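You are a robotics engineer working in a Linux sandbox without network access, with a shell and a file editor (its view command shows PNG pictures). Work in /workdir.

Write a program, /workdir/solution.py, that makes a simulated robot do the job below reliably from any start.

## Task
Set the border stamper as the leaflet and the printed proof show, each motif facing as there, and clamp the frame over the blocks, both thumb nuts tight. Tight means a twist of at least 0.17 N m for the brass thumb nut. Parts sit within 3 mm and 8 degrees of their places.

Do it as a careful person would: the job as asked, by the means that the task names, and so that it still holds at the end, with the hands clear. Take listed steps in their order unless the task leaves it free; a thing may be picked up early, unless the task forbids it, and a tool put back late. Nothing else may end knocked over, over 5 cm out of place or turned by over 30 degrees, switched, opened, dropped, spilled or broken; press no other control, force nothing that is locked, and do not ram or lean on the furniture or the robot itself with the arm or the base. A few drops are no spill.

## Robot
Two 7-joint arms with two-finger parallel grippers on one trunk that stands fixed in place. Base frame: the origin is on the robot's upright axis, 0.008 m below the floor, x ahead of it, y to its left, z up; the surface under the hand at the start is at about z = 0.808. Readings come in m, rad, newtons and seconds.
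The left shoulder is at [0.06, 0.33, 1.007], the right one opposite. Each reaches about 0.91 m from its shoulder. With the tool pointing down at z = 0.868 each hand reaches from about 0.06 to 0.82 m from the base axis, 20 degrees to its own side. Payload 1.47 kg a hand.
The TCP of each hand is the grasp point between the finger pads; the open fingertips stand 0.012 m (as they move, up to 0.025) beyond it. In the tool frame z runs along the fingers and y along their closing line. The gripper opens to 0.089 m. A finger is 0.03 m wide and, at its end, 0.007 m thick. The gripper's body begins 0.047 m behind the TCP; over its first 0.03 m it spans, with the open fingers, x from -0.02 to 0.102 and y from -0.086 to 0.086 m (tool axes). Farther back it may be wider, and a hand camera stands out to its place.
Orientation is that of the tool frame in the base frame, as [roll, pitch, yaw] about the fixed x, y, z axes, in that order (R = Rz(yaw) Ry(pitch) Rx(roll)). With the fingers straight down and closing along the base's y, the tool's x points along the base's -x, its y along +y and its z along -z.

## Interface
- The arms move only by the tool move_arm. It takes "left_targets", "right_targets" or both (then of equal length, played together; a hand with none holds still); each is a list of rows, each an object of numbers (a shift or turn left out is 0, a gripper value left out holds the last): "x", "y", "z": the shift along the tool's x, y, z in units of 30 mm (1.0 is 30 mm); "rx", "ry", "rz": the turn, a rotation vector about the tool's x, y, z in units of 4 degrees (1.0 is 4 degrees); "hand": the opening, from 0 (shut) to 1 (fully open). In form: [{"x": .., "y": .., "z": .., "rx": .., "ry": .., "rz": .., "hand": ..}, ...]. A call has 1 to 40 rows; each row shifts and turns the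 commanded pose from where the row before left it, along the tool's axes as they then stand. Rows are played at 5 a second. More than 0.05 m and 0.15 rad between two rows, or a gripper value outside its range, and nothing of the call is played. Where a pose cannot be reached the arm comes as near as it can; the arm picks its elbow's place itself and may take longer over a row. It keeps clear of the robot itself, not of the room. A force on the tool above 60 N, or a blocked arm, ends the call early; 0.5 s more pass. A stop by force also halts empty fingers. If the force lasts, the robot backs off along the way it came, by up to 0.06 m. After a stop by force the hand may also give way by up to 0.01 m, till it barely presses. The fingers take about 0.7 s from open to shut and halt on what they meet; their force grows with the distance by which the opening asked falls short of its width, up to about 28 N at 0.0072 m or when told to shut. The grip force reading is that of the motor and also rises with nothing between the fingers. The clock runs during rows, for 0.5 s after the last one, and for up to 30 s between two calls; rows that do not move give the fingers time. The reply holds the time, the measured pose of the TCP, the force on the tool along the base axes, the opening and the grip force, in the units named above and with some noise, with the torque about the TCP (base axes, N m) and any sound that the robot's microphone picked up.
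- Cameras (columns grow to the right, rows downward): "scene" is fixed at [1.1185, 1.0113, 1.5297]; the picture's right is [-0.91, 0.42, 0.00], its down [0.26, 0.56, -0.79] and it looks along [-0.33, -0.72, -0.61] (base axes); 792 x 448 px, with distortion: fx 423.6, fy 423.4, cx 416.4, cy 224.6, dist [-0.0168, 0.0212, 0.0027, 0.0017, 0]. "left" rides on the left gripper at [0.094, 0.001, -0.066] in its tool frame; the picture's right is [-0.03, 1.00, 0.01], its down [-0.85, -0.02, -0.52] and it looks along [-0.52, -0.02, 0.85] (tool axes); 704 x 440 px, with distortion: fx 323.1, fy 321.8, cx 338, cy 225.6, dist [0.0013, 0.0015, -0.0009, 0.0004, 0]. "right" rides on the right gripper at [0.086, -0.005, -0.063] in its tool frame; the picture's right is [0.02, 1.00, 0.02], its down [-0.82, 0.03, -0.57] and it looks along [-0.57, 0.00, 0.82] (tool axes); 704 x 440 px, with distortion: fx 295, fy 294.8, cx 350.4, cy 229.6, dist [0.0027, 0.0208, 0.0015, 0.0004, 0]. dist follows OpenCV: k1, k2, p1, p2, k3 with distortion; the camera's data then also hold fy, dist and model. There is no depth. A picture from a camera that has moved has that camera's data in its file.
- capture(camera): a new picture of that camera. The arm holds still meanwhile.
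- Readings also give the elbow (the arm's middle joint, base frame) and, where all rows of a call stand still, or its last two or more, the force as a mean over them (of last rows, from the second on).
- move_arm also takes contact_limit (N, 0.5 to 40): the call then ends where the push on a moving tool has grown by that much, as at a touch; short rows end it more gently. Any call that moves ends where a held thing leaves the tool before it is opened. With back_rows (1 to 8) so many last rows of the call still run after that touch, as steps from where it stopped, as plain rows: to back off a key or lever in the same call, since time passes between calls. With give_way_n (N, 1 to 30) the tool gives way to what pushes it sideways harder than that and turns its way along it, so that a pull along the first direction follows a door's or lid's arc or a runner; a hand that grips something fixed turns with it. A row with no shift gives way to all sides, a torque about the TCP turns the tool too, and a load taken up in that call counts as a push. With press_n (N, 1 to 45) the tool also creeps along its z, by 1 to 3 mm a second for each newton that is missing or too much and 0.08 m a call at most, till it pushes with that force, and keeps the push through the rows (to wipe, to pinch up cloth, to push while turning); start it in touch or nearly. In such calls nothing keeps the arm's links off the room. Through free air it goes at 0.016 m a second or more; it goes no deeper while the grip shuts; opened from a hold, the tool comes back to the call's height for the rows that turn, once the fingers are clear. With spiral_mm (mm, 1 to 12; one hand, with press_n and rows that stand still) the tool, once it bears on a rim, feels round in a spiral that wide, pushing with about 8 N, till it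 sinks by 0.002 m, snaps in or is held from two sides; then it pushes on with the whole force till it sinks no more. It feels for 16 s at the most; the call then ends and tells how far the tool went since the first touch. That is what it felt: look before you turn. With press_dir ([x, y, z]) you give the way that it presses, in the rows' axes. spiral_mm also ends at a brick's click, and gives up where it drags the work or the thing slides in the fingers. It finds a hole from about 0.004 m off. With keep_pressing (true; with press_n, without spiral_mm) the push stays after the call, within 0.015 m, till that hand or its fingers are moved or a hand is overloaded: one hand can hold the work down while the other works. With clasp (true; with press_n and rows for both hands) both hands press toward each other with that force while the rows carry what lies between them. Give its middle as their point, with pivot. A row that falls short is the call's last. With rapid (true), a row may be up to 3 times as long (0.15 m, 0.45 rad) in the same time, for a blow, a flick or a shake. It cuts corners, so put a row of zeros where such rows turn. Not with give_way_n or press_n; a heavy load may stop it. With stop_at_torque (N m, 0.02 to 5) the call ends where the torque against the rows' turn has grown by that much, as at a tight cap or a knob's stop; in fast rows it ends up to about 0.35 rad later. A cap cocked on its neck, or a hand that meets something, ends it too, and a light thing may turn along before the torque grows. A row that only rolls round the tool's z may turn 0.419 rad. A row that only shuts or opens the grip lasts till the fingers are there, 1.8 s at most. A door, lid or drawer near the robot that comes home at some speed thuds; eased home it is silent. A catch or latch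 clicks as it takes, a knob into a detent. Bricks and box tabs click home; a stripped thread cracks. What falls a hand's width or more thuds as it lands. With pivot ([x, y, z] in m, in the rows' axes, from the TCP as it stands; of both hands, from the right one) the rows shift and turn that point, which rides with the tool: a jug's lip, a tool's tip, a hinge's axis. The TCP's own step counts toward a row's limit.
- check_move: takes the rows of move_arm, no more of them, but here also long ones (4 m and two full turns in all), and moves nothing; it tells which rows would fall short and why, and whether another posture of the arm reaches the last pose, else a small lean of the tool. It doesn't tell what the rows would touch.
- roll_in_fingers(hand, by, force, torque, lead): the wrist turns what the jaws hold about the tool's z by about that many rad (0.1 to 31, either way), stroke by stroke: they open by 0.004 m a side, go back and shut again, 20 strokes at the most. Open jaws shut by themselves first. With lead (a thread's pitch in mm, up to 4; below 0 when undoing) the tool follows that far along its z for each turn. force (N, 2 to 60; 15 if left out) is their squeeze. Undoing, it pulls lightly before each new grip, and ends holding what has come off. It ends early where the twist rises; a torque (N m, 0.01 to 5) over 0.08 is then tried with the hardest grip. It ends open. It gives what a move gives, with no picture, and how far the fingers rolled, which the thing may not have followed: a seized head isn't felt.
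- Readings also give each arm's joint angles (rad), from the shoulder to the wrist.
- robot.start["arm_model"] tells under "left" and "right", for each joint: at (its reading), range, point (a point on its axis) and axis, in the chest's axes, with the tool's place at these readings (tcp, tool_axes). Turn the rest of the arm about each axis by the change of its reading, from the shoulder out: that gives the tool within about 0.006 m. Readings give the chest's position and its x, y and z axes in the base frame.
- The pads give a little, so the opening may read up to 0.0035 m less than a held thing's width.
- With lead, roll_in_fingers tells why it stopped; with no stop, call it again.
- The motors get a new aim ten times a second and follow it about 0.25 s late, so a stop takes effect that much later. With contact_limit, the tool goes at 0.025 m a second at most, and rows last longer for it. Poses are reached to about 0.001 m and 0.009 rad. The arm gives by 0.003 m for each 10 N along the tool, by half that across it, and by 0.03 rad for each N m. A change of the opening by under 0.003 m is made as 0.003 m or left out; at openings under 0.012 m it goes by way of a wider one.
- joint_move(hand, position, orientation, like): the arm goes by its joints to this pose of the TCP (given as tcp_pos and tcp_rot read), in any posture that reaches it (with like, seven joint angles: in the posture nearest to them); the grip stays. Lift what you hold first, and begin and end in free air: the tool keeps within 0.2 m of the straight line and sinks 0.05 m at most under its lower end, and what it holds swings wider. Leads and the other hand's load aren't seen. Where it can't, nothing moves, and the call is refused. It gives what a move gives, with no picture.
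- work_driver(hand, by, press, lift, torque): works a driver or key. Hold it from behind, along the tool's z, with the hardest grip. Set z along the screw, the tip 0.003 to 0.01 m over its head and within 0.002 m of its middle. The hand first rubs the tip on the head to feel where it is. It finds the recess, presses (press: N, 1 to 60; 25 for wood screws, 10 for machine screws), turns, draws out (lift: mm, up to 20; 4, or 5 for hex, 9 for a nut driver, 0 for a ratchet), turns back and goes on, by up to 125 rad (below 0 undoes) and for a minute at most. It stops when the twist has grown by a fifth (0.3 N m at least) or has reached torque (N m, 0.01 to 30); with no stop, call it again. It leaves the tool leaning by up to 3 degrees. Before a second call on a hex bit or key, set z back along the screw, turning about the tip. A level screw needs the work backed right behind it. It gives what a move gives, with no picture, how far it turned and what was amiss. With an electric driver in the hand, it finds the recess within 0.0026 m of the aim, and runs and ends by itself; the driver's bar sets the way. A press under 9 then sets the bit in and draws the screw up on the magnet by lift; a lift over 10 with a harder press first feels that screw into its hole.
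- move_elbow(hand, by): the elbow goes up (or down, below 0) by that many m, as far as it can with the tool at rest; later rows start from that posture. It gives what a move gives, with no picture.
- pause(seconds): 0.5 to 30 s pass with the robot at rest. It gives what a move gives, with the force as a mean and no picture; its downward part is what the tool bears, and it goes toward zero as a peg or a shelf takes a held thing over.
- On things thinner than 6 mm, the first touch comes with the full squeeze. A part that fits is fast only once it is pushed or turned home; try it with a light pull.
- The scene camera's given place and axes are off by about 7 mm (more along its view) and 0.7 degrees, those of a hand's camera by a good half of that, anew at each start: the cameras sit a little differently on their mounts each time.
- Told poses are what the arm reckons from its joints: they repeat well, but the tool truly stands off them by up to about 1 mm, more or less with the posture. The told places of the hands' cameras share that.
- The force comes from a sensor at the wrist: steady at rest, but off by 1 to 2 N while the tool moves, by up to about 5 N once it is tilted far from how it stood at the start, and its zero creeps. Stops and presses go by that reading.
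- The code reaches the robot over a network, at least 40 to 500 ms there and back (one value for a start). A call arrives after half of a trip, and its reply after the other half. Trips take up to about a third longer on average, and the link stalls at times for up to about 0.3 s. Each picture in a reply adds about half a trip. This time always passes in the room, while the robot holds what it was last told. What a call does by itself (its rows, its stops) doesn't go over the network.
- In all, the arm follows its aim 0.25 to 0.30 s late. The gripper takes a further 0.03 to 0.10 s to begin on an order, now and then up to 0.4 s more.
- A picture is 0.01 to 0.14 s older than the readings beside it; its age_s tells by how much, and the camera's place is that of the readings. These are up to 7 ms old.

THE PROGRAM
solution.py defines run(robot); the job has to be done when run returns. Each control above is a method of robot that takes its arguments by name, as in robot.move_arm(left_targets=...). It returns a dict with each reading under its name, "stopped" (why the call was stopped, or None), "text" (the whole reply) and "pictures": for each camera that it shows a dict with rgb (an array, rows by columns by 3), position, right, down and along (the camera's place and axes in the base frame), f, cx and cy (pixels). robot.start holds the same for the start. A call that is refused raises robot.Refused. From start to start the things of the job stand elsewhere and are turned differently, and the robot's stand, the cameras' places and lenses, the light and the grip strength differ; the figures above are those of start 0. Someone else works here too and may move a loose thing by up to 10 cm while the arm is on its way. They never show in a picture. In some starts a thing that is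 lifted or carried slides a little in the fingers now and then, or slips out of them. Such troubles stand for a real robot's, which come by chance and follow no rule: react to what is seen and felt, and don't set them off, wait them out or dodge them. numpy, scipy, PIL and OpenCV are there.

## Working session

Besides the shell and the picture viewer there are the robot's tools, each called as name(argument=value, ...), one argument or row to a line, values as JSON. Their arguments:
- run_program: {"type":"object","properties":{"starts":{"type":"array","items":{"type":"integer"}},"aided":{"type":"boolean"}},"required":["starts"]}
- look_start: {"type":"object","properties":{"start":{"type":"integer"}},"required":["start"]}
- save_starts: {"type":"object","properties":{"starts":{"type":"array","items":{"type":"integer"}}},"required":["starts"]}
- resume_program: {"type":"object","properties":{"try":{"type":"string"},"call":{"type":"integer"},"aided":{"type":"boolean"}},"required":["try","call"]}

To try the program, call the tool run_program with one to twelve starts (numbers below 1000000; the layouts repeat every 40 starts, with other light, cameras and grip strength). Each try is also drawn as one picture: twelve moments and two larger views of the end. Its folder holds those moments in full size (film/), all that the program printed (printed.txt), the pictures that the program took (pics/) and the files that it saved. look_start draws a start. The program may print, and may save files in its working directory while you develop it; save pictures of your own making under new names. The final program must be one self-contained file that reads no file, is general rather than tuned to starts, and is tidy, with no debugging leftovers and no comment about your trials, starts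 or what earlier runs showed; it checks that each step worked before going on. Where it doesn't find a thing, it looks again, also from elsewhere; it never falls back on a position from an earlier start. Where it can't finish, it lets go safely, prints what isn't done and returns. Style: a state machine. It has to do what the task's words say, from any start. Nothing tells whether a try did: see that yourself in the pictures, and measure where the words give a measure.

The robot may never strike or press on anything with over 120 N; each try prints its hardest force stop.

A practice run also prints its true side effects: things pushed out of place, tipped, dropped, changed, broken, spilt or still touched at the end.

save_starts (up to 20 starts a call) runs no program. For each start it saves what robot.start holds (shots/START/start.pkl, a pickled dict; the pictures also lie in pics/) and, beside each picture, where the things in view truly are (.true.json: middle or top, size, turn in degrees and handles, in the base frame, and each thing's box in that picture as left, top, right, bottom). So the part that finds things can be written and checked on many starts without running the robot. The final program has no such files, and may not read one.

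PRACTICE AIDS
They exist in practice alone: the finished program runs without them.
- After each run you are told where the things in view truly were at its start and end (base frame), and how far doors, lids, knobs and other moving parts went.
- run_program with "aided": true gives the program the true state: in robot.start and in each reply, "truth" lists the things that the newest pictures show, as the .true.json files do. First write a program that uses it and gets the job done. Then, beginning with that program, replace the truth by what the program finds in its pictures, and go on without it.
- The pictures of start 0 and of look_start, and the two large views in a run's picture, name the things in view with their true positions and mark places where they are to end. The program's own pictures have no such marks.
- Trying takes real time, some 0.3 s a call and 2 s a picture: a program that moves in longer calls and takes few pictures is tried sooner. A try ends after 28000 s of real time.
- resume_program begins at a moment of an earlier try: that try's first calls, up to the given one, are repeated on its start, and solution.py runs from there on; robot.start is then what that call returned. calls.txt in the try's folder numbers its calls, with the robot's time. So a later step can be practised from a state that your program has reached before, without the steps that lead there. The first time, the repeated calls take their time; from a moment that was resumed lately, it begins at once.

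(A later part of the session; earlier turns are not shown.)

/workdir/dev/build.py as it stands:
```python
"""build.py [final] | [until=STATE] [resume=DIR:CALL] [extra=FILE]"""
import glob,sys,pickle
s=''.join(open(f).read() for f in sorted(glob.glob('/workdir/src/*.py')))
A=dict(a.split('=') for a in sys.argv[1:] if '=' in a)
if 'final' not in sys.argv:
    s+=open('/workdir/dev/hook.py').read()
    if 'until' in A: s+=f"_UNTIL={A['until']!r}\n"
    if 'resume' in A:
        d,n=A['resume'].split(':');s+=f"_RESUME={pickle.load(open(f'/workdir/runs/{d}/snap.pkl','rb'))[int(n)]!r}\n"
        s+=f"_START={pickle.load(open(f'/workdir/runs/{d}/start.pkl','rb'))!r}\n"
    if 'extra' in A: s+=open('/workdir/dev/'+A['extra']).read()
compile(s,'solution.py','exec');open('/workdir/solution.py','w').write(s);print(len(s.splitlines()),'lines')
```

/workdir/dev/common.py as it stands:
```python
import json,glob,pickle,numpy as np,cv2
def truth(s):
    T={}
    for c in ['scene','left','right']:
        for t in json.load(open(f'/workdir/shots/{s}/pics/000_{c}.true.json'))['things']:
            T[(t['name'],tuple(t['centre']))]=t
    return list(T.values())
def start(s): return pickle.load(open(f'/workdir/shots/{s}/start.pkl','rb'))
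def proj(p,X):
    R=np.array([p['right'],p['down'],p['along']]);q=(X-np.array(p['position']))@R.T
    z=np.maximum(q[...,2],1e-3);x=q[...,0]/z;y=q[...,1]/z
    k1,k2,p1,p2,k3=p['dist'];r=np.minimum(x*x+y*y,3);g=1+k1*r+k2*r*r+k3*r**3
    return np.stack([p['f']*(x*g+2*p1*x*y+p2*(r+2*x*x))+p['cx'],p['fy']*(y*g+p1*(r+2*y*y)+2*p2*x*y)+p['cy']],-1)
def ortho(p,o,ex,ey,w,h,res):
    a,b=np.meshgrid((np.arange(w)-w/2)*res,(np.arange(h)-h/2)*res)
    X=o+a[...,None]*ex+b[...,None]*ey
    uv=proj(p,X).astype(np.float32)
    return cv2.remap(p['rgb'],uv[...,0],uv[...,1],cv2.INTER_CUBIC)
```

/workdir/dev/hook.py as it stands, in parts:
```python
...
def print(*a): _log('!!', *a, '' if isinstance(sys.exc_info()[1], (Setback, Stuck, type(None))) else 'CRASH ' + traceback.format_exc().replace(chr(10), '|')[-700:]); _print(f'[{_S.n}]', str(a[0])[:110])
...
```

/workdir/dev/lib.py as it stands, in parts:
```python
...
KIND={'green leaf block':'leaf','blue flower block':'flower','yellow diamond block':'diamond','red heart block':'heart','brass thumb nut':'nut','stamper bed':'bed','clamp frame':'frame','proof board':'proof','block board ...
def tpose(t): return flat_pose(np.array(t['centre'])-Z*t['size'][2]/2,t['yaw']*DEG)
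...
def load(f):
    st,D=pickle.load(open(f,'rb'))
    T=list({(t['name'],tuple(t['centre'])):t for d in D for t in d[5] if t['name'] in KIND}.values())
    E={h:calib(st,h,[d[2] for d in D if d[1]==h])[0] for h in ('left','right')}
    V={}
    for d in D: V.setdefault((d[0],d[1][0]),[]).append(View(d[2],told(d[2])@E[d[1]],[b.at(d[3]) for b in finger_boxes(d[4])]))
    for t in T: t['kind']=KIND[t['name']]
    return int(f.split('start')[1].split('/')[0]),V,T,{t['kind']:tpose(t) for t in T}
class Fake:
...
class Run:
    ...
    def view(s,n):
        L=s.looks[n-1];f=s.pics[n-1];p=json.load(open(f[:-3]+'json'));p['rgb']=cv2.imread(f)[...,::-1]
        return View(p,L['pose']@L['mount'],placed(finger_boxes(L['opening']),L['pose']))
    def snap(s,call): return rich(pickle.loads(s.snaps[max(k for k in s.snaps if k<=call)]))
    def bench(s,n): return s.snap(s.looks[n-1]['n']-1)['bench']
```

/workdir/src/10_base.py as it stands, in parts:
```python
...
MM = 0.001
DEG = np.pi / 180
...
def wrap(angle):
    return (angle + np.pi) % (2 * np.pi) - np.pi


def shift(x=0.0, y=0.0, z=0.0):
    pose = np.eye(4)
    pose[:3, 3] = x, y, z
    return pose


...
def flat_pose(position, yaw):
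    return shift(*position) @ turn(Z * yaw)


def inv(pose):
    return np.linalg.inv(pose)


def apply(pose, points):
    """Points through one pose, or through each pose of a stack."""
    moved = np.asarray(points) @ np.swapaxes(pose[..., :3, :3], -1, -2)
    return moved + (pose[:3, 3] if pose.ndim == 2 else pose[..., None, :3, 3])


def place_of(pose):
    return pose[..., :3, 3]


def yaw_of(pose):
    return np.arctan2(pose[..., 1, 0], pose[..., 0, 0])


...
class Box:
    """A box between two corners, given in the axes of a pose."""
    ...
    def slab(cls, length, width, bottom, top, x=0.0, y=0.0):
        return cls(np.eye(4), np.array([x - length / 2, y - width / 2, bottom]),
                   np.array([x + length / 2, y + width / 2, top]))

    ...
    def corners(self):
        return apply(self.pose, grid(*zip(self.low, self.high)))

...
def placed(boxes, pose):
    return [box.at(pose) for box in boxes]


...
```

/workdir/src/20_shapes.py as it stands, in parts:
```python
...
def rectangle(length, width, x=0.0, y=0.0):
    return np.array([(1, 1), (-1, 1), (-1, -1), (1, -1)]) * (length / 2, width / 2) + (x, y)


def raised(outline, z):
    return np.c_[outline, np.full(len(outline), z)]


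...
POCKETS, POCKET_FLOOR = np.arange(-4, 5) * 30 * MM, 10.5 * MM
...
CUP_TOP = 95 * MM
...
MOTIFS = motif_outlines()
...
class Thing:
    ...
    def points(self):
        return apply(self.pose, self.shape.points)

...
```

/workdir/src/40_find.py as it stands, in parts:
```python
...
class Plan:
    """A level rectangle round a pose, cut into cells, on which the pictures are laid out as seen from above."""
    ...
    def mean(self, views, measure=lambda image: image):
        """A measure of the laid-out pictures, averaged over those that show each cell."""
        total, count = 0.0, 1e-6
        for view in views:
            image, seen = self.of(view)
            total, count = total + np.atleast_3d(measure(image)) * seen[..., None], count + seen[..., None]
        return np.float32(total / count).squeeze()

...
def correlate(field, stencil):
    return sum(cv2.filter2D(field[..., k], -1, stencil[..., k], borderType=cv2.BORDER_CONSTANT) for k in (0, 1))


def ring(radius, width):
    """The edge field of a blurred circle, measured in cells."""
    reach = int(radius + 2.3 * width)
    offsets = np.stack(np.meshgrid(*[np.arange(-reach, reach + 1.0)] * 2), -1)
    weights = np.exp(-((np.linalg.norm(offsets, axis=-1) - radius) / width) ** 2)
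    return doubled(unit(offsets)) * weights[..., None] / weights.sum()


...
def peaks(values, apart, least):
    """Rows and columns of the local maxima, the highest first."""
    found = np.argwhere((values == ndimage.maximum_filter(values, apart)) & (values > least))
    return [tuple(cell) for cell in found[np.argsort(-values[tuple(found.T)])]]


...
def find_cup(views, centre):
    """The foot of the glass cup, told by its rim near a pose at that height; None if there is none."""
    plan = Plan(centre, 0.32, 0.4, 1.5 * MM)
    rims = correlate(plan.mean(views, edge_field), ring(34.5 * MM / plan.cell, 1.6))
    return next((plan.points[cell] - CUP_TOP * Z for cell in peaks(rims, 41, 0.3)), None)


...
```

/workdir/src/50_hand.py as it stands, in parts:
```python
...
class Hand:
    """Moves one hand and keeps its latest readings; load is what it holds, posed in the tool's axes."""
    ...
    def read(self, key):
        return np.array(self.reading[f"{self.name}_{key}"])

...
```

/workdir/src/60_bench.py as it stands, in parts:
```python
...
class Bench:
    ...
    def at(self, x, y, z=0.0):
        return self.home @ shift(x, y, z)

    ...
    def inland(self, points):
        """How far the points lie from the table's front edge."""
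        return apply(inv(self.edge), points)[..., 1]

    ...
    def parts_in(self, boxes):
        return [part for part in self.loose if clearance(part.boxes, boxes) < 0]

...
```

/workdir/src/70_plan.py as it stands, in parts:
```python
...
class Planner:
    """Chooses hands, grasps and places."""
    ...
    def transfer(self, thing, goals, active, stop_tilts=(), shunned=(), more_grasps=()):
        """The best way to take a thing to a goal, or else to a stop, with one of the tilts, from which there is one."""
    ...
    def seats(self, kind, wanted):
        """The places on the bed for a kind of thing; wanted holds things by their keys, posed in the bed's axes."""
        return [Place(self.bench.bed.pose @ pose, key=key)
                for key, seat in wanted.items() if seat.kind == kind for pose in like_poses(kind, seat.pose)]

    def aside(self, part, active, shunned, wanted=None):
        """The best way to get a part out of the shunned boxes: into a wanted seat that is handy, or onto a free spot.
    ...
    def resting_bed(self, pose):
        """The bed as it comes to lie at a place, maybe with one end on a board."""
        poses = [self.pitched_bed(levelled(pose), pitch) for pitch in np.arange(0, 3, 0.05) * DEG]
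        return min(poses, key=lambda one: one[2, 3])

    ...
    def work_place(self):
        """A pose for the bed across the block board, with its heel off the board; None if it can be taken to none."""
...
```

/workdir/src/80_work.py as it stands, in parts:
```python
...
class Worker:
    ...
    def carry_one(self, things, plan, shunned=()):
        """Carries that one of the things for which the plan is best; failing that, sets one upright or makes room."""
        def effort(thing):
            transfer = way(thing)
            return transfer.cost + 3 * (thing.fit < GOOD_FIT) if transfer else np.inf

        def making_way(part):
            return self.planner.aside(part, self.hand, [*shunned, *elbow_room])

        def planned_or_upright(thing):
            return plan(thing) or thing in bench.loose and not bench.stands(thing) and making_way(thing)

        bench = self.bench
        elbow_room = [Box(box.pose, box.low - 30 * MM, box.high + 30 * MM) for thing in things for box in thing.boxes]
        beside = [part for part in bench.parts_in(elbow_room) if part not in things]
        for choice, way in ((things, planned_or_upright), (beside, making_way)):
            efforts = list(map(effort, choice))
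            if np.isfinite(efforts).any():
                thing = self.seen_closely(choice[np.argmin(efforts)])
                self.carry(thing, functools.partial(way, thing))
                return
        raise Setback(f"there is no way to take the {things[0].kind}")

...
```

run_program(
  starts=[28,85,82,84,103,94],
  aided=true,
)

```text
start 28: the program ran to its end; ended at 149 s after 64 calls; force stops 0; side effects: none; picture: runs/063_start28/film.png
truly, at the start (base frame, m): stamper bed middle [0.815, 0.044, 0.825], turned -143.0 degrees; green leaf block middle [0.494, 0.006, 0.819], turned -69.0 degrees; blue flower block middle [0.435, -0.35, 0.819], turned 140.0 degrees; green leaf block middle [0.493, -0.19, 0.827], turned 128.0 degrees; yellow diamond block middle [0.442, -0.12, 0.827], turned -143.0 degrees; red heart block middle [0.601, -0.141, 0.827], turned 116.0 degrees; yellow diamond block middle [0.482, -0.32, 0.819], turned 78.0 degrees; green leaf block middle [0.525, -0.275, 0.824], turned -77.0 degrees; blue flower block middle [0.567, -0.189, 0.827], turned -79.0 degrees; green leaf block middle [0.343, -0.189, 0.819], turned -19.0 degrees; clamp frame middle [0.73, 0.103, 0.827], turned -139.0 degrees; brass thumb nut middle [0.409, -0.228, 0.815], turned 54.0 degrees; brass thumb nut middle [0.54, -0.129, 0.823], turned 116.0 degrees; block board middle [0.522, -0.141, 0.812], turned -138.0 degrees; proof board middle [0.713, 0.122, 0.815], turned -139.0 degrees; filling cup middle [0.5, -0.477, 0.855], turned 97.0 degrees
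truly, at the end (base frame, m): stamper bed middle [0.815, 0.044, 0.825], turned -143.0 degrees; green leaf block middle [0.494, 0.006, 0.819], turned -69.0 degrees; blue flower block middle [0.435, -0.35, 0.819], turned 140.0 degrees; green leaf block middle [0.493, -0.19, 0.827], turned 128.0 degrees; yellow diamond block middle [0.442, -0.12, 0.827], turned -143.0 degrees; red heart block middle [0.601, -0.141, 0.827], turned 116.0 degrees; yellow diamond block middle [0.482, -0.32, 0.819], turned 78.0 degrees; green leaf block middle [0.525, -0.275, 0.824], turned -77.0 degrees; blue flower block middle [0.567, -0.189, 0.827], turned -79.0 degrees; green leaf block middle [0.343, -0.189, 0.819], turned -19.0 degrees; clamp frame middle [0.73, 0.103, 0.827], turned -139.0 degrees; brass thumb nut middle [0.409, -0.228, 0.815], turned 54.0 degrees; brass thumb nut middle [0.54, -0.129, 0.823], turned 116.0 degrees; filling cup middle [0.5, -0.477, 0.855], turned 97.0 degrees; trigger middle [0.589, -0.566, 0.957], turned to -0.0 degrees (shut 0.0, open 17.0); wooden clapper middle [0.614, -0.416, 0.829], turned 135.0 degrees
truly, parts that move: trigger turns from 0 (shut) to 17 (open) degrees: -0 at the start, -0 to -0 on the way, -0 at the end; spray button slides from 0 (shut) to 5 (open) mm: -0 at the start, -0 to -0 on the way, -0 at the end; filler flap turns from 0 (shut) to 125 (open) degrees: 0 at the start, 0 to 0 on the way, 0 at the end
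[64] Not done: proof not read; 9 of the blocks not set; frame not put on; 2 of the nuts not tight.

start 85: the program ran to its end; ended at 117 s after 61 calls; force stops 0; side effects: none; picture: runs/063_start85/film.png
truly, at the start (base frame, m): stamper bed middle [0.815, 0.259, 0.824], turned -136.0 degrees; green leaf block middle [0.449, -0.014, 0.822], turned -40.0 degrees; blue flower block middle [0.542, 0.053, 0.826], turned -154.0 degrees; green leaf block middle [0.445, 0.102, 0.818], turned -117.0 degrees; yellow diamond block middle [0.692, 0.059, 0.818], turned 121.0 degrees; red heart block middle [0.587, 0.017, 0.826], turned -94.0 degrees; yellow diamond block middle [0.486, 0.126, 0.822], turned 153.0 degrees; green leaf block middle [0.392, -0.023, 0.818], turned 3.0 degrees; blue flower block middle [0.598, -0.085, 0.818], turned -89.0 degrees; green leaf block middle [0.634, -0.018, 0.818], turned -38.0 degrees; clamp frame middle [0.729, 0.32, 0.822], turned -29.0 degrees; brass thumb nut middle [0.45, -0.09, 0.814], turned -100.0 degrees; brass thumb nut middle [0.489, -0.061, 0.814], turned -35.0 degrees; block board middle [0.56, 0.06, 0.811], turned -128.0 degrees; filling cup middle [0.596, -0.299, 0.854], turned 54.0 degrees; trigger middle [0.686, -0.32, 0.956], turned to -0.0 degrees (shut 0.0, open 17.0)
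truly, at the end (base frame, m): stamper bed middle [0.815, 0.259, 0.824], turned -136.0 degrees; green leaf block middle [0.449, -0.014, 0.822], turned -40.0 degrees; blue flower block middle [0.542, 0.053, 0.826], turned -154.0 degrees; green leaf block middle [0.445, 0.102, 0.818], turned -117.0 degrees; yellow diamond block middle [0.692, 0.059, 0.818], turned 121.0 degrees; red heart block middle [0.587, 0.017, 0.826], turned -94.0 degrees; yellow diamond block middle [0.486, 0.126, 0.822], turned 153.0 degrees; green leaf block middle [0.392, -0.023, 0.818], turned 3.0 degrees; blue flower block middle [0.598, -0.085, 0.818], turned -89.0 degrees; green leaf block middle [0.634, -0.018, 0.818], turned -38.0 degrees; clamp frame middle [0.729, 0.32, 0.822], turned -29.0 degrees; brass thumb nut middle [0.45, -0.09, 0.814], turned -100.0 degrees; brass thumb nut middle [0.489, -0.061, 0.814], turned -35.0 degrees; filling cup middle [0.596, -0.299, 0.854], turned 54.0 degrees; trigger middle [0.686, -0.32, 0.956], turned to -0.0 degrees (shut 0.0, open 17.0); water sprayer middle [0.684, -0.34, 0.904], turned -95.0 degrees
truly, parts that move: trigger turns from 0 (shut) to 17 (open) degrees: -0 at the start, -0 to -0 on the way, -0 at the end; filler flap turns from 0 (shut) to 125 (open) degrees: 0 at the start, 0 to 0 on the way, 0 at the end; spray button slides from 0 (shut) to 5 (open) mm: -0 at the start, -0 to -0 on the way, -0 at the end
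[61] Not done: proof not read; 9 of the blocks not set; frame not put on; 2 of the nuts not tight.

start 82: the program ran to its end; ended at 151 s after 68 calls; force stops 0; side effects: none; picture: runs/063_start82/film.png
truly, at the start (base frame, m): stamper bed middle [0.715, 0.251, 0.812], turned -90.0 degrees; green leaf block middle [0.723, 0.03, 0.815], turned -137.0 degrees; blue flower block middle [0.621, -0.18, 0.815], turned -94.0 degrees; green leaf block middle [0.658, -0.109, 0.815], turned 34.0 degrees; yellow diamond block middle [0.584, -0.227, 0.806], turned 102.0 degrees; red heart block middle [0.6, -0.113, 0.815], turned 68.0 degrees; yellow diamond block middle [0.732, -0.065, 0.815], turned 67.0 degrees; green leaf block middle [0.64, -0.238, 0.806], turned 87.0 degrees; blue flower block middle [0.682, -0.054, 0.815], turned 144.0 degrees; green leaf block middle [0.727, -0.225, 0.806], turned 169.0 degrees; clamp frame middle [0.614, 0.213, 0.81], turned -155.0 degrees; brass thumb nut middle [0.794, -0.147, 0.802], turned 17.0 degrees; brass thumb nut middle [0.604, 0.011, 0.81], turned 96.0 degrees; proof board middle [0.6, 0.232, 0.803], turned -83.0 degrees
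truly, at the end (base frame, m): stamper bed middle [0.715, 0.251, 0.812], turned -90.0 degrees; green leaf block middle [0.723, 0.03, 0.815], turned -137.0 degrees; blue flower block middle [0.621, -0.18, 0.815], turned -94.0 degrees; green leaf block middle [0.658, -0.109, 0.815], turned 34.0 degrees; yellow diamond block middle [0.584, -0.227, 0.806], turned 102.0 degrees; red heart block middle [0.6, -0.113, 0.815], turned 68.0 degrees; yellow diamond block middle [0.732, -0.065, 0.815], turned 67.0 degrees; green leaf block middle [0.64, -0.238, 0.806], turned 87.0 degrees; blue flower block middle [0.682, -0.054, 0.815], turned 144.0 degrees; green leaf block middle [0.727, -0.225, 0.806], turned 169.0 degrees; clamp frame middle [0.614, 0.213, 0.81], turned -155.0 degrees; brass thumb nut middle [0.794, -0.147, 0.802], turned 17.0 degrees; brass thumb nut middle [0.604, 0.011, 0.81], turned 96.0 degrees; filling cup middle [0.886, -0.305, 0.842], turned 121.0 degrees; trigger middle [1.039, -0.274, 0.944], turned to -0.0 degrees (shut 0.0, open 17.0); water sprayer middle [1.032, -0.292, 0.892], turned -112.0 degrees
truly, parts that move: spray button slides from 0 (shut) to 5 (open) mm: -0 at the start, -0 to -0 on the way, -0 at the end; steam dial turns from 0 (shut) to 120 (open) degrees: 0 at the start, 0 to 0 on the way, 0 at the end; filler flap turns from 0 (shut) to 125 (open) degrees: 0 at the start, 0 to 0 on the way, 0 at the end; trigger turns from 0 (shut) to 17 (open) degrees: -0 at the start, -0 to -0 on the way, -0 at the end
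[68] Not done: proof not read; 9 of the blocks not set; frame not put on; 2 of the nuts not tight.

start 84: the program ran to its end; ended at 150 s after 62 calls; force stops 0; side effects: none; picture: runs/063_start84/film.png
truly, at the start (base frame, m): stamper bed middle [0.413, 0.578, 0.814], turned -91.0 degrees; green leaf block middle [0.265, 0.34, 0.808], turned 138.0 degrees; blue flower block middle [0.377, 0.228, 0.816], turned 28.0 degrees; green leaf block middle [0.446, 0.227, 0.816], turned -78.0 degrees; yellow diamond block middle [0.403, 0.344, 0.808], turned 168.0 degrees; red heart block middle [0.473, 0.016, 0.808], turned -112.0 degrees; yellow diamond block middle [0.431, 0.169, 0.816], turned 154.0 degrees; green leaf block middle [0.474, 0.138, 0.816], turned -125.0 degrees; blue flower block middle [0.383, 0.159, 0.816], turned -71.0 degrees; green leaf block middle [0.489, 0.297, 0.808], turned -64.0 degrees; clamp frame middle [0.3, 0.559, 0.813], turned -116.0 degrees; brass thumb nut middle [0.336, 0.169, 0.811], turned 116.0 degrees; brass thumb nut middle [0.315, 0.097, 0.811], turned 76.0 degrees; filling cup middle [0.552, -0.016, 0.844], turned 121.0 degrees; block board middle [0.384, 0.204, 0.8], turned -83.0 degrees; proof board middle [0.303, 0.559, 0.804], turned -88.0 degrees
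truly, at the end (base frame, m): stamper bed middle [0.413, 0.578, 0.814], turned -91.0 degrees; green leaf block middle [0.265, 0.34, 0.808], turned 138.0 degrees; blue flower block middle [0.377, 0.228, 0.816], turned 28.0 degrees; green leaf block middle [0.446, 0.227, 0.816], turned -78.0 degrees; yellow diamond block middle [0.403, 0.344, 0.808], turned 168.0 degrees; red heart block middle [0.473, 0.016, 0.808], turned -112.0 degrees; yellow diamond block middle [0.431, 0.169, 0.816], turned 154.0 degrees; green leaf block middle [0.474, 0.138, 0.816], turned -125.0 degrees; blue flower block middle [0.383, 0.159, 0.816], turned -71.0 degrees; green leaf block middle [0.489, 0.297, 0.808], turned -64.0 degrees; clamp frame middle [0.3, 0.559, 0.813], turned -116.0 degrees; brass thumb nut middle [0.336, 0.169, 0.811], turned 116.0 degrees; brass thumb nut middle [0.315, 0.097, 0.811], turned 76.0 degrees; trigger middle [0.701, 0.022, 0.946], turned to -0.0 degrees (shut 0.0, open 17.0); filling cup middle [0.552, -0.016, 0.844], turned 121.0 degrees; wooden clapper middle [0.634, 0.117, 0.816], turned -3.0 degrees
truly, parts that move: spray button slides from 0 (shut) to 5 (open) mm: -0 at the start, -0 to -0 on the way, -0 at the end; steam dial turns from 0 (shut) to 120 (open) degrees: 0 at the start, 0 to 0 on the way, 0 at the end; filler flap turns from 0 (shut) to 125 (open) degrees: 0 at the start, 0 to 0 on the way, 0 at the end; trigger turns from 0 (shut) to 17 (open) degrees: -0 at the start, -0 to -0 on the way, -0 at the end
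[62] Not done: proof not read; 9 of the blocks not set; frame not put on; 2 of the nuts not tight.

start 103: the program ran to its end; ended at 134 s after 58 calls; force stops 0; side effects: none; picture: runs/063_start103/film.png
truly, at the start (base frame, m): stamper bed middle [0.8, 0.084, 0.809], turned -131.0 degrees; green leaf block middle [0.562, -0.063, 0.811], turned -64.0 degrees; blue flower block middle [0.406, -0.103, 0.804], turned 167.0 degrees; green leaf block middle [0.473, -0.324, 0.804], turned 42.0 degrees; yellow diamond block middle [0.611, -0.043, 0.804], turned 53.0 degrees; red heart block middle [0.628, -0.186, 0.811], turned -32.0 degrees; yellow diamond block middle [0.476, -0.151, 0.811], turned -126.0 degrees; green leaf block middle [0.554, -0.134, 0.811], turned -75.0 degrees; blue flower block middle [0.643, -0.146, 0.811], turned 138.0 degrees; green leaf block middle [0.329, -0.206, 0.804], turned 97.0 degrees; clamp frame middle [0.716, 0.116, 0.809], turned -1.0 degrees; brass thumb nut middle [0.428, -0.26, 0.799], turned -169.0 degrees; brass thumb nut middle [0.455, -0.209, 0.807], turned -132.0 degrees; block board middle [0.539, -0.149, 0.796], turned -134.0 degrees; filling cup middle [0.57, -0.478, 0.839], turned 76.0 degrees; trigger middle [0.638, -0.537, 0.941], turned to -0.0 degrees (shut 0.0, open 17.0)
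truly, at the end (base frame, m): stamper bed middle [0.8, 0.084, 0.809], turned -131.0 degrees; green leaf block middle [0.562, -0.063, 0.811], turned -64.0 degrees; blue flower block middle [0.406, -0.103, 0.804], turned 167.0 degrees; green leaf block middle [0.473, -0.324, 0.804], turned 42.0 degrees; yellow diamond block middle [0.611, -0.043, 0.804], turned 53.0 degrees; red heart block middle [0.628, -0.186, 0.811], turned -32.0 degrees; yellow diamond block middle [0.476, -0.151, 0.811], turned -126.0 degrees; green leaf block middle [0.554, -0.134, 0.811], turned -75.0 degrees; blue flower block middle [0.643, -0.146, 0.811], turned 138.0 degrees; green leaf block middle [0.329, -0.206, 0.804], turned 97.0 degrees; clamp frame middle [0.716, 0.116, 0.809], turned -1.0 degrees; brass thumb nut middle [0.428, -0.26, 0.799], turned -169.0 degrees; brass thumb nut middle [0.455, -0.209, 0.807], turned -132.0 degrees; filling cup middle [0.57, -0.478, 0.839], turned 76.0 degrees; trigger middle [0.638, -0.537, 0.941], turned to -0.0 degrees (shut 0.0, open 17.0); wooden clapper middle [0.656, -0.401, 0.811], turned -39.0 degrees
truly, parts that move: trigger turns from 0 (shut) to 17 (open) degrees: -0 at the start, -0 to -0 on the way, -0 at the end; filler flap turns from 0 (shut) to 125 (open) degrees: 0 at the start, 0 to 0 on the way, 0 at the end; spray button slides from 0 (shut) to 5 (open) mm: -0 at the start, -0 to -0 on the way, -0 at the end
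[58] Not done: proof not read; 9 of the blocks not set; frame not put on; 2 of the nuts not tight.

start 94: the program ran to its end; ended at 132 s after 60 calls; force stops 0; side effects: none; picture: runs/063_start94/film.png
truly, at the start (base frame, m): stamper bed middle [0.793, 0.221, 0.822], turned -125.0 degrees; green leaf block middle [0.326, -0.038, 0.816], turned -113.0 degrees; blue flower block middle [0.633, 0.052, 0.825], turned -88.0 degrees; green leaf block middle [0.508, 0.184, 0.816], turned 149.0 degrees; yellow diamond block middle [0.61, 0.013, 0.825], turned -92.0 degrees; red heart block middle [0.392, -0.001, 0.825], turned -125.0 degrees; yellow diamond block middle [0.54, 0.137, 0.825], turned 80.0 degrees; green leaf block middle [0.527, -0.085, 0.825], turned -104.0 degrees; blue flower block middle [0.442, 0.005, 0.825], turned -152.0 degrees; green leaf block middle [0.499, -0.16, 0.816], turned 116.0 degrees; clamp frame middle [0.71, 0.288, 0.824], turned -118.0 degrees; brass thumb nut middle [0.403, -0.108, 0.812], turned -42.0 degrees; brass thumb nut middle [0.435, 0.108, 0.812], turned -176.0 degrees; filling cup middle [0.462, -0.271, 0.852], turned 35.0 degrees; block board middle [0.522, 0.018, 0.809], turned -130.0 degrees; trigger middle [0.648, -0.369, 0.954], turned to -0.0 degrees (shut 0.0, open 17.0)
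truly, at the end (base frame, m): stamper bed middle [0.793, 0.221, 0.822], turned -125.0 degrees; green leaf block middle [0.326, -0.038, 0.816], turned -113.0 degrees; blue flower block middle [0.633, 0.052, 0.825], turned -88.0 degrees; green leaf block middle [0.508, 0.184, 0.816], turned 149.0 degrees; yellow diamond block middle [0.61, 0.013, 0.825], turned -92.0 degrees; red heart block middle [0.392, -0.001, 0.825], turned -125.0 degrees; yellow diamond block middle [0.54, 0.137, 0.825], turned 80.0 degrees; green leaf block middle [0.527, -0.085, 0.825], turned -104.0 degrees; blue flower block middle [0.442, 0.005, 0.825], turned -152.0 degrees; green leaf block middle [0.499, -0.16, 0.816], turned 116.0 degrees; clamp frame middle [0.71, 0.288, 0.824], turned -118.0 degrees; brass thumb nut middle [0.403, -0.108, 0.812], turned -42.0 degrees; brass thumb nut middle [0.435, 0.108, 0.812], turned -176.0 degrees; filling cup middle [0.462, -0.271, 0.852], turned 35.0 degrees; trigger middle [0.648, -0.369, 0.954], turned to -0.0 degrees (shut 0.0, open 17.0); water sprayer middle [0.645, -0.389, 0.902], turned -99.0 degrees
truly, parts that move: trigger turns from 0 (shut) to 17 (open) degrees: -0 at the start, -0 to -0 on the way, -0 at the end; filler flap turns from 0 (shut) to 125 (open) degrees: 0 at the start, 0 to 0 on the way, 0 at the end
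[60] Not done: proof not read; 9 of the blocks not set; frame not put on; 2 of the nuts not tight.
```

```bash
cd /workdir/dev; cat > t.py <<'E'
from lib import *
for d in sorted(glob.glob('/workdir/runs/063*')):
    R=Run(d.split('/')[-1]); b=R.snap(max(R.snaps))['bench']; i=len(R.looks)
    T={t['name']:t for l in R.looks[::-1] for t in l['truth']}
    c=np.array(T['filling cup']['centre']); V=[R.view(k) for k in (i-2,i-1,i)]; out=[]
    plan = Plan(b.edge @ shift(.565,.345,CUP_TOP), 0.32, 0.4, 1.5 * MM)
    for n in (1,2,3):
        rims = correlate(plan.mean(V[:n], edge_field), ring(34.5 * MM / plan.cell, 1.6))
        out.append([(round(float(rims[cell]),2),int(np.linalg.norm((plan.points[cell]-c)[:2])*1e3)) for cell in peaks(rims,41,.1)][:2])
    print(d[-11:],*out,[ (l['hand'][0],np.rint(apply(inv(b.home),place_of(l['pose']))*1e3).astype(int).tolist()) for l in R.looks[-3:]], T.get('water sprayer',{}).get('size'))
E
timeout 500 python t.py; grep -aH "SHORT\|NOTE\|!!" ../runs/063*/log.txt | cut -c1-200
```

```text
63_start103 [(0.56, 1), (0.32, 77)] [(0.5, 1), (0.22, 108)] [(0.51, 1), (0.15, 142)] [('l', [554, 44, 212]), ('l', [497, 54, 196]), ('l', [556, 41, 210])] None
063_start28 [(0.57, 4), (0.32, 67)] [(0.53, 4), (0.18, 105)] [(0.53, 4), (0.23, 116)] [('l', [537, 75, 266]), ('l', [455, 73, 234]), ('l', [562, 51, 247])] [0.079, 0.06, 0.195]
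063_start82 [(0.57, 0), (0.26, 122)] [(0.58, 0), (0.28, 214)] [(0.6, 0), (0.22, 109)] [('r', [500, 124, 184]), ('r', [576, 125, 190]), ('r', [572, 102, 169])] [0.079, 0.06, 0.195]
063_start84 [(0.66, 1), (0.36, 155)] [(0.63, 3), (0.21, 174)] [(0.61, 3), (0.19, 236)] [('l', [601, 123, 206]), ('l', [587, 108, 200]), ('l', [525, 142, 219])] [0.079, 0.06, 0.195]
063_start85 [(0.56, 0), (0.35, 126)] [(0.55, 2), (0.3, 126)] [(0.53, 2), (0.21, 243)] [('l', [566, 123, 235]), ('l', [503, 136, 233]), ('l', [596, 95, 206])] [0.079, 0.06, 0.195]
063_start94 [(0.62, 2), (0.26, 127)] [(0.59, 2), (0.18, 128)] [(0.58, 2), (0.19, 141)] [('l', [571, 10, 274]), ('l', [495, 9, 253]), ('l', [611, -2, 267])] [0.079, 0.06, 0.195]
../runs/063_start103/log.txt:[58 p18 134s] !! Not done: proof not read; 9 of the blocks not set; frame not put on; 2 of the nuts not tight. 
../runs/063_start28/log.txt:[64 p18 148s] !! Not done: proof not read; 9 of the blocks not set; frame not put on; 2 of the nuts not tight. 
../runs/063_start82/log.txt:[68 p18 151s] !! Not done: proof not read; 9 of the blocks not set; frame not put on; 2 of the nuts not tight. 
../runs/063_start84/log.txt:[62 p18 149s] !! Not done: proof not read; 9 of the blocks not set; frame not put on; 2 of the nuts not tight. 
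../runs/063_start85/log.txt:[61 p18 117s] !! Not done: proof not read; 9 of the blocks not set; frame not put on; 2 of the nuts not tight. 
../runs/063_start94/log.txt:[60 p18 132s] !! Not done: proof not read; 9 of the blocks not set; frame not put on; 2 of the nuts not tight. 
```

```bash
cd /workdir && sed -i 's/peaks(rims, 41, 0.3)/peaks(rims, 41, 0.35)/' src/40_find.py && cd dev; cat > t.py <<'E'
from lib import *
rows={}
for d in sorted(glob.glob('/workdir/runs/04[5-9]*')+glob.glob('/workdir/runs/0[56]*'),reverse=True):
    n=int(d.split('start')[1])%40
    if not glob.glob(d+'/snap.pkl') or not glob.glob(d+'/looks.pkl'): continue
    R=Run(d.split('/')[-1])
    ks=[k for k in sorted(R.snaps) if R.snap(k)['state'] not in('SURVEY','FIND_BED')][:1]
    if not ks or R.snap(min(R.snaps))['state']!='SURVEY': continue
    b=R.snap(ks[0])['bench']
    if b.edge is None: continue
    T={t['name']:t for l in R.looks[::-1] for t in l['truth']}
    c=np.array(T['filling cup']['centre'])
    parts=[t for l in R.looks[:20] for t in l['truth'] if KIND.get(t['name']) in list(MOTIFS)+['nut']]
    def be(box,t):
        C=apply(tpose(t),raised(rectangle(*t['size'][:2]),0))[:,:2]
        return max(np.linalg.norm(box.corners()[:,:2]-x,axis=1).min() for x in C)*1e3
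    mat=[t for k,t in T.items() if 'mat' in k or 'rest' in k][:1]
    rows.setdefault(n,[]).append([be(b.board,T['block board']),be(b.proof,T['proof board']),-1 if b.cup is None else np.linalg.norm((b.cup-c)[:2])*1e3,
        min(np.linalg.norm((t['centre']-c)[:2]) for t in parts)*1e3,min(b.inland(np.array(t['centre'])) for t in parts)*1e3, b.inland(np.array(T['stamper bed']['centre']))*1e3, wrap(yaw_of(b.edge)-yaw_of(b.home))/DEG])
for n in sorted(rows): print(n,len(rows[n]),np.rint(np.max(rows[n],0)).astype(int),end=' | ')
E
timeout 500 python t.py; sed -n '105,130p' ../src/50_hand.py; grep -ln "Planner(" *.py | head
```

```text
0 2 [  1   2   2 162  23 208  -2] | 1 3 [  3   4  -1 172  33 214   2] | 2 6 [  3   4   5 178  28 213   7] | 3 3 [  2   4   2 142  20 216  -1] | 4 3 [  2   4   3  85  34 195   4] | 5 4 [  2   4 127 214  21 201   6] | 6 2 [  3   3   3  97  18 220   5] | 7 2 [  2   2   3 129  26 230   5] | 8 2 [  3   3   2 154  22 237   1] | 9 2 [  2   3   3  99  17 223   1] | 10 3 [  2   3   2 120  48 213   8] | 11 4 [  3   4   2 146  21 238   3] | 12 1 [  2   2   2 150  18 203  -1] | 13 1 [  3   3   1 179  13 238  -1] | 14 2 [  3   5   2 117  23 213  -7] | 15 1 [  3   2   1  85  25 225  -6] | 16 1 [  3   3   1 125  25 219   2] | 17 1 [  1   3   1 176  18 214   2] | 18 1 [  2   2   2 171  23 223   0] | 19 1 [  2   3   2 130  24 222  -1] | 20 2 [  4   4   3 128  18 208   0] | 21 3 [  4   4   2 119  22 211   2] | 22 2 [  1   2 104 174  17 208   3] | 23 3 [  3   3   4 182  29 194  -1] | 24 1 [  2   2   3 158  18 232  -1] | 25 1 [  3   4   0 205  26 197  -2] | 26 2 [  3   6   4 118  19 232   1] | 27 2 [  2   3   3  87  42 224   5] | 28 2 [  3   3 127 143  19 206   5] | 33 1 [  2   2   2 114  32 209  -4] |     def drawn_in(self, pose):
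        """The pose, brought as far towards the shoulder as it takes to be within reach."""
        inward = unit((self.shoulder - place_of(pose)) * (1, 1, 0))
        poses = np.array([shift(*inward * by) @ pose for by in np.arange(0, 0.2, 0.005)])
        return poses[np.argmax(self.ease(poses) > -0.1)]


def camera_pose(picture):
    axes = np.array([picture[axis] for axis in ("right", "down", "along")]).T
    return shift(*picture["position"]) @ turn(Rotation.from_matrix(axes).as_rotvec())


class Hand:
    """Moves one hand and keeps its latest readings; load is what it holds, posed in the tool's axes."""

    def __init__(self, robot, name):
        self.robot, self.name, self.reading = robot, name, robot.start
        self.arm = Arm(robot.start["arm_model"][name], np.array(robot.start["chest position"]))
        self.side = np.sign(self.arm.shoulder[1])
        self.rest = tool_pose((0.25, self.side * 0.52, 1.17), self.side * 0.8)
        self.ready = tool_pose((0.45, self.side * 0.33, 1.18), 0)
        self.finger_pictures = [robot.start["pictures"][name]]
        self.focal = self.finger_pictures[0]["f"]
        self.told_mount = self.mount = inv(self.pose) @ camera_pose(self.finger_pictures[0])
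        self.load = None

final_v1.py
t_a.py
```

```bash
cd /workdir/dev; grep -n "0.35" ../src/40_find.py; cat > t.py <<'E'
from lib import *
def planner_of(name,call=None):
    R=Run(name); b=R.snap(call or max(R.snaps))['bench']
    st=dict(start(0)); st['arm_model']=pickle.load(open(R.d+'start.pkl','rb'))['arm_model']
    H=[Hand(Fake(st),h) for h in('left','right')]
    return b,H,Planner(b,H)
rng=np.random.default_rng(1)
for name in ('063_start28','063_start84','063_start94'):
    b,H,P=planner_of(name); b.loose=[]; w=P.work_place(); b.bed.pose=P.resting_bed(w)
    for d in (.062,.072,.085,.1):
        out=''
        for k in range(10):
            a=rng.uniform(-170,-50)*DEG; p=b.cup+b.edge[:3,:3]@(d*np.cos(a),d*np.sin(a),0)
            t=Thing('heart',flat_pose(p,rng.uniform(0,6.3))); b.loose=[t]
            goals=P.seats('heart',{4:Thing('heart',flat_pose((0,0,POCKET_FLOOR),0))})
            r=P.transfer(t,goals,H[0],stop_tilts=(0,))
            out+='D' if r and r.place.key is not None else 's' if r else 'a' if P.aside(t,H[0],[Box(x.pose,x.low-.03,x.high+.03) for x in t.boxes]) else '-'
        print(name,d,out,flush=True)
E
timeout 550 python t.py
```

```text
179:    return next((plan.points[cell] - CUP_TOP * Z for cell in peaks(rims, 41, 0.35)), None)
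063_start28 0.062 ----------
063_start28 0.072 -----ss---
063_start28 0.085 Dsss-D--D-
063_start28 0.1 -Ds-s-aDDD
063_start84 0.062 DsDsssssss
063_start84 0.072 DDDDsDDDDD
063_start84 0.085 DDDDDDDDDD
063_start84 0.1 DDDDDDDDDD
063_start94 0.062 ssDsDsDDs-
063_start94 0.072 DDDDDDDDDD
063_start94 0.085 DDDDDDDDDD
063_start94 0.1 DDDDDDDDDD
```

```bash
cd /workdir/dev; cp t.py t_cup.py; cat > t.py <<'E'
from lib import *
rows={};done=set();moves=[]
for d in sorted(glob.glob('/workdir/runs/04[5-9]*')+glob.glob('/workdir/runs/0[56]*'),reverse=True):
    n=int(d.split('start')[1])%40
    if not glob.glob(d+'/snap.pkl') or not glob.glob(d+'/looks.pkl'): continue
    R=Run(d.split('/')[-1])
    ks=[k for k in sorted(R.snaps) if R.snap(k)['state'] not in('SURVEY','FIND_BED')][:1]
    if not ks or R.snap(min(R.snaps))['state']!='SURVEY': continue
    b=R.snap(ks[0])['bench']
    if b.edge is None: continue
    T={(t['name'],tuple(t['centre'])):t for l in R.looks for t in l['truth']}
    for t in T.values():
        if 'size' not in t or 'yaw' not in t: continue
        C=apply(tpose(t),raised(rectangle(*t['size'][:2]),0)); k='part' if KIND.get(t['name']) in list(MOTIFS)+['nut'] else t['name']
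        if k=='part' and (t['centre'][2]-b.home[2,3]>.021 or abs(apply(inv(b.home),t['centre'])[0])<.17 and abs(apply(inv(b.home),t['centre'])[1])<.03): continue
        E=apply(inv(b.edge),C);Hh=apply(inv(b.home),C)
        rows.setdefault(k,[]).append([*E.min(0)[:2],Hh[:,1].min(),*E.max(0)[:2],Hh[:,1].max(),t['centre'][2]+t['size'][2]/2-b.home[2,3]])
for k,r in rows.items():
    r=np.array(r)*1e3; a=r.min(0);z=r.max(0); print(f'{k:28s}{len(r):4d} u {a[0]:.0f}..{z[3]:.0f} v_edge {a[1]:.0f}..{z[4]:.0f} v_home {a[2]:.0f}..{z[5]:.0f} top {z[6]:.0f}')
print(np.sort(np.array(rows['part'])[:,5])[-20:])
E
timeout 550 python t.py; grep -n "KEPT_CLEAR\|LOW_CLUTTER\|\.edge" ../src/*.py | cut -c8-150
```

```text
stamper bed                  448 u -187..540 v_edge 8..281 v_home -239..57 top 52
part                         909 u -870..600 v_edge -6..886 v_home -253..637 top 32
clamp frame                  365 u -199..536 v_edge -78..308 v_home -294..99 top 69
filling cup                   64 u 488..654 v_edge 241..459 v_home -39..287 top 97
water sprayer                 46 u 479..645 v_edge 405..561 v_home 141..386 top 197
block board                  105 u 194..492 v_edge 27..271 v_home -210..77 top 10
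proof board                   68 u -228..227 v_edge 11..176 v_home -230..-38 top 19
iron                          10 u -296..49 v_edge 351..539 v_home 119..350 top 144
leaflet                       38 u -652..-183 v_edge 15..274 v_home -269..132 top 268
silicone iron rest            63 u 218..413 v_edge 283..604 v_home 26..431 top 10
wooden clapper                66 u 155..534 v_edge 232..550 v_home 3..389 top 48
wool pressing mat              7 u -354..123 v_edge 312..664 v_home 68..485 top 17
[0.0978 0.0979 0.0979 0.098  0.0981 0.0983 0.0986 0.0999 0.1022 0.1025 0.1094 0.1097 0.112  0.1122 0.1127 0.1129 0.1134 0.1138 0.1151 0.6374]
30_view.py:82:        pixels, normals, seen = view.edges(shape, poses)
30_view.py:93:        pixels, normals, seen = view.edges(shape, pose)
30_view.py:155:            pixels, normals, seen = view.edges(shape, pose)
60_bench.py:11:    KEPT_CLEAR = [Box.slab(0.5, 1, 0, 0.28, x=-0.445),         # the leaflet's side
60_bench.py:14:    LOW_CLUTTER = Box.slab(2, 0.5, 0, 0.047, y=0.27)
60_bench.py:19:        self.frame = self.proof = self.board = self.edge = self.cup = None
60_bench.py:43:        return apply(inv(self.edge), points)[..., 1]
60_bench.py:101:        boxes = placed(self.KEPT_CLEAR, self.home) + self.boards
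60_bench.py:126:        spots = apply(self.edge, raised(grid(np.arange(-0.1, 0.55, 0.006), np.arange(0.045, 0.24, 0.006)), 0))
60_bench.py:130:        room = np.min([box.distance(spots, 2) for box in [*others, *shunned, self.LOW_CLUTTER.at(self.home)]], 0)
70_plan.py:209:                stops = [lifted(start, share * by), lifted(shift(*bench.edge[:3, 1] * inward) @ start, by)]
70_plan.py:250:        obstacles = self.bench.obstacles() + [Bench.LOW_CLUTTER.at(self.bench.home)]
90_job.py:129:        bench.edge = find_edge(views + beside, bench.home, bench.boards)
90_job.py:130:        table_end = bench.edge @ shift(0.565, 0.345, CUP_TOP)
```

```bash
cd /workdir && python - <<'E'
def sub(p,a,b):
    s=open(p).read(); assert s.count(a)==1,a; open(p,'w').write(s.replace(a,b))
p='src/60_bench.py'
sub(p,'''    KEPT_CLEAR = [Box.slab(0.5, 1, 0, 0.28, x=-0.445),         # the leaflet's side
                  Box.slab(2, 0.5, 0, 0.21, y=0.42),           # the back, with iron and sprayer
                  Box.slab(0.7, 0.4, 0, 0.02, x=-0.15, y=0.28)]  # the ironing pad
''','''    KEPT_CLEAR = [Box.slab(0.5, 1, 0, 0.28, x=-0.445),            # the leaflet's side
                  Box.slab(0.7, 0.5, 0, 0.21, x=-0.15, y=0.42),   # the iron
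                  Box.slab(0.7, 0.4, 0, 0.02, x=-0.15, y=0.28)]   # its pad
    SPRAYER = Box.slab(0.8, 0.5, 0, 0.21, x=0.6, y=0.64)    # all that it may take up, in the axes of the edge
''')
sub(p,'''        self.frame = self.proof = self.board = self.edge = self.cup = None
''','''        self.edge = self.at(0, -0.22)    # roughly, till it is seen
        self.frame = self.proof = self.board = self.cup = None
''')
sub(p,"placed(self.KEPT_CLEAR, self.home) + self.boards","placed(self.KEPT_CLEAR, self.home) + [self.SPRAYER.at(self.edge)] + self.boards")
p='src/80_work.py'
sub(p,'''        beside = [part for part in bench.parts_in(elbow_room) if part not in things]
        for choice, way in ((things, planned_or_upright), (beside, making_way)):
''','''        crowd = bench.parts_in(elbow_room)
        beside = [part for part in crowd if part not in things]
        for choice, way in ((things, planned_or_upright), (beside, making_way), (crowd, making_way)):
''')
E
cd dev && timeout 550 python t_cup.py && cd .. && python dev/build.py
```

```text
063_start28 0.062 s-ssssss-s
063_start28 0.072 DDaDDDDDsD
063_start28 0.085 DDDDDDDDDs
063_start28 0.1 DDDDDDaDDD
063_start84 0.062 DsDsssssss
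063_start84 0.072 DDDDsDDDDD
063_start84 0.085 DDDDDDDDDD
063_start84 0.1 DDDDDDDDDD
063_start94 0.062 ssDsDsDDs-
063_start94 0.072 DDsDDDDDDD
063_start94 0.085 DDDDDDDDDD
063_start94 0.1 DDDDDDDDDD
2375 lines
```

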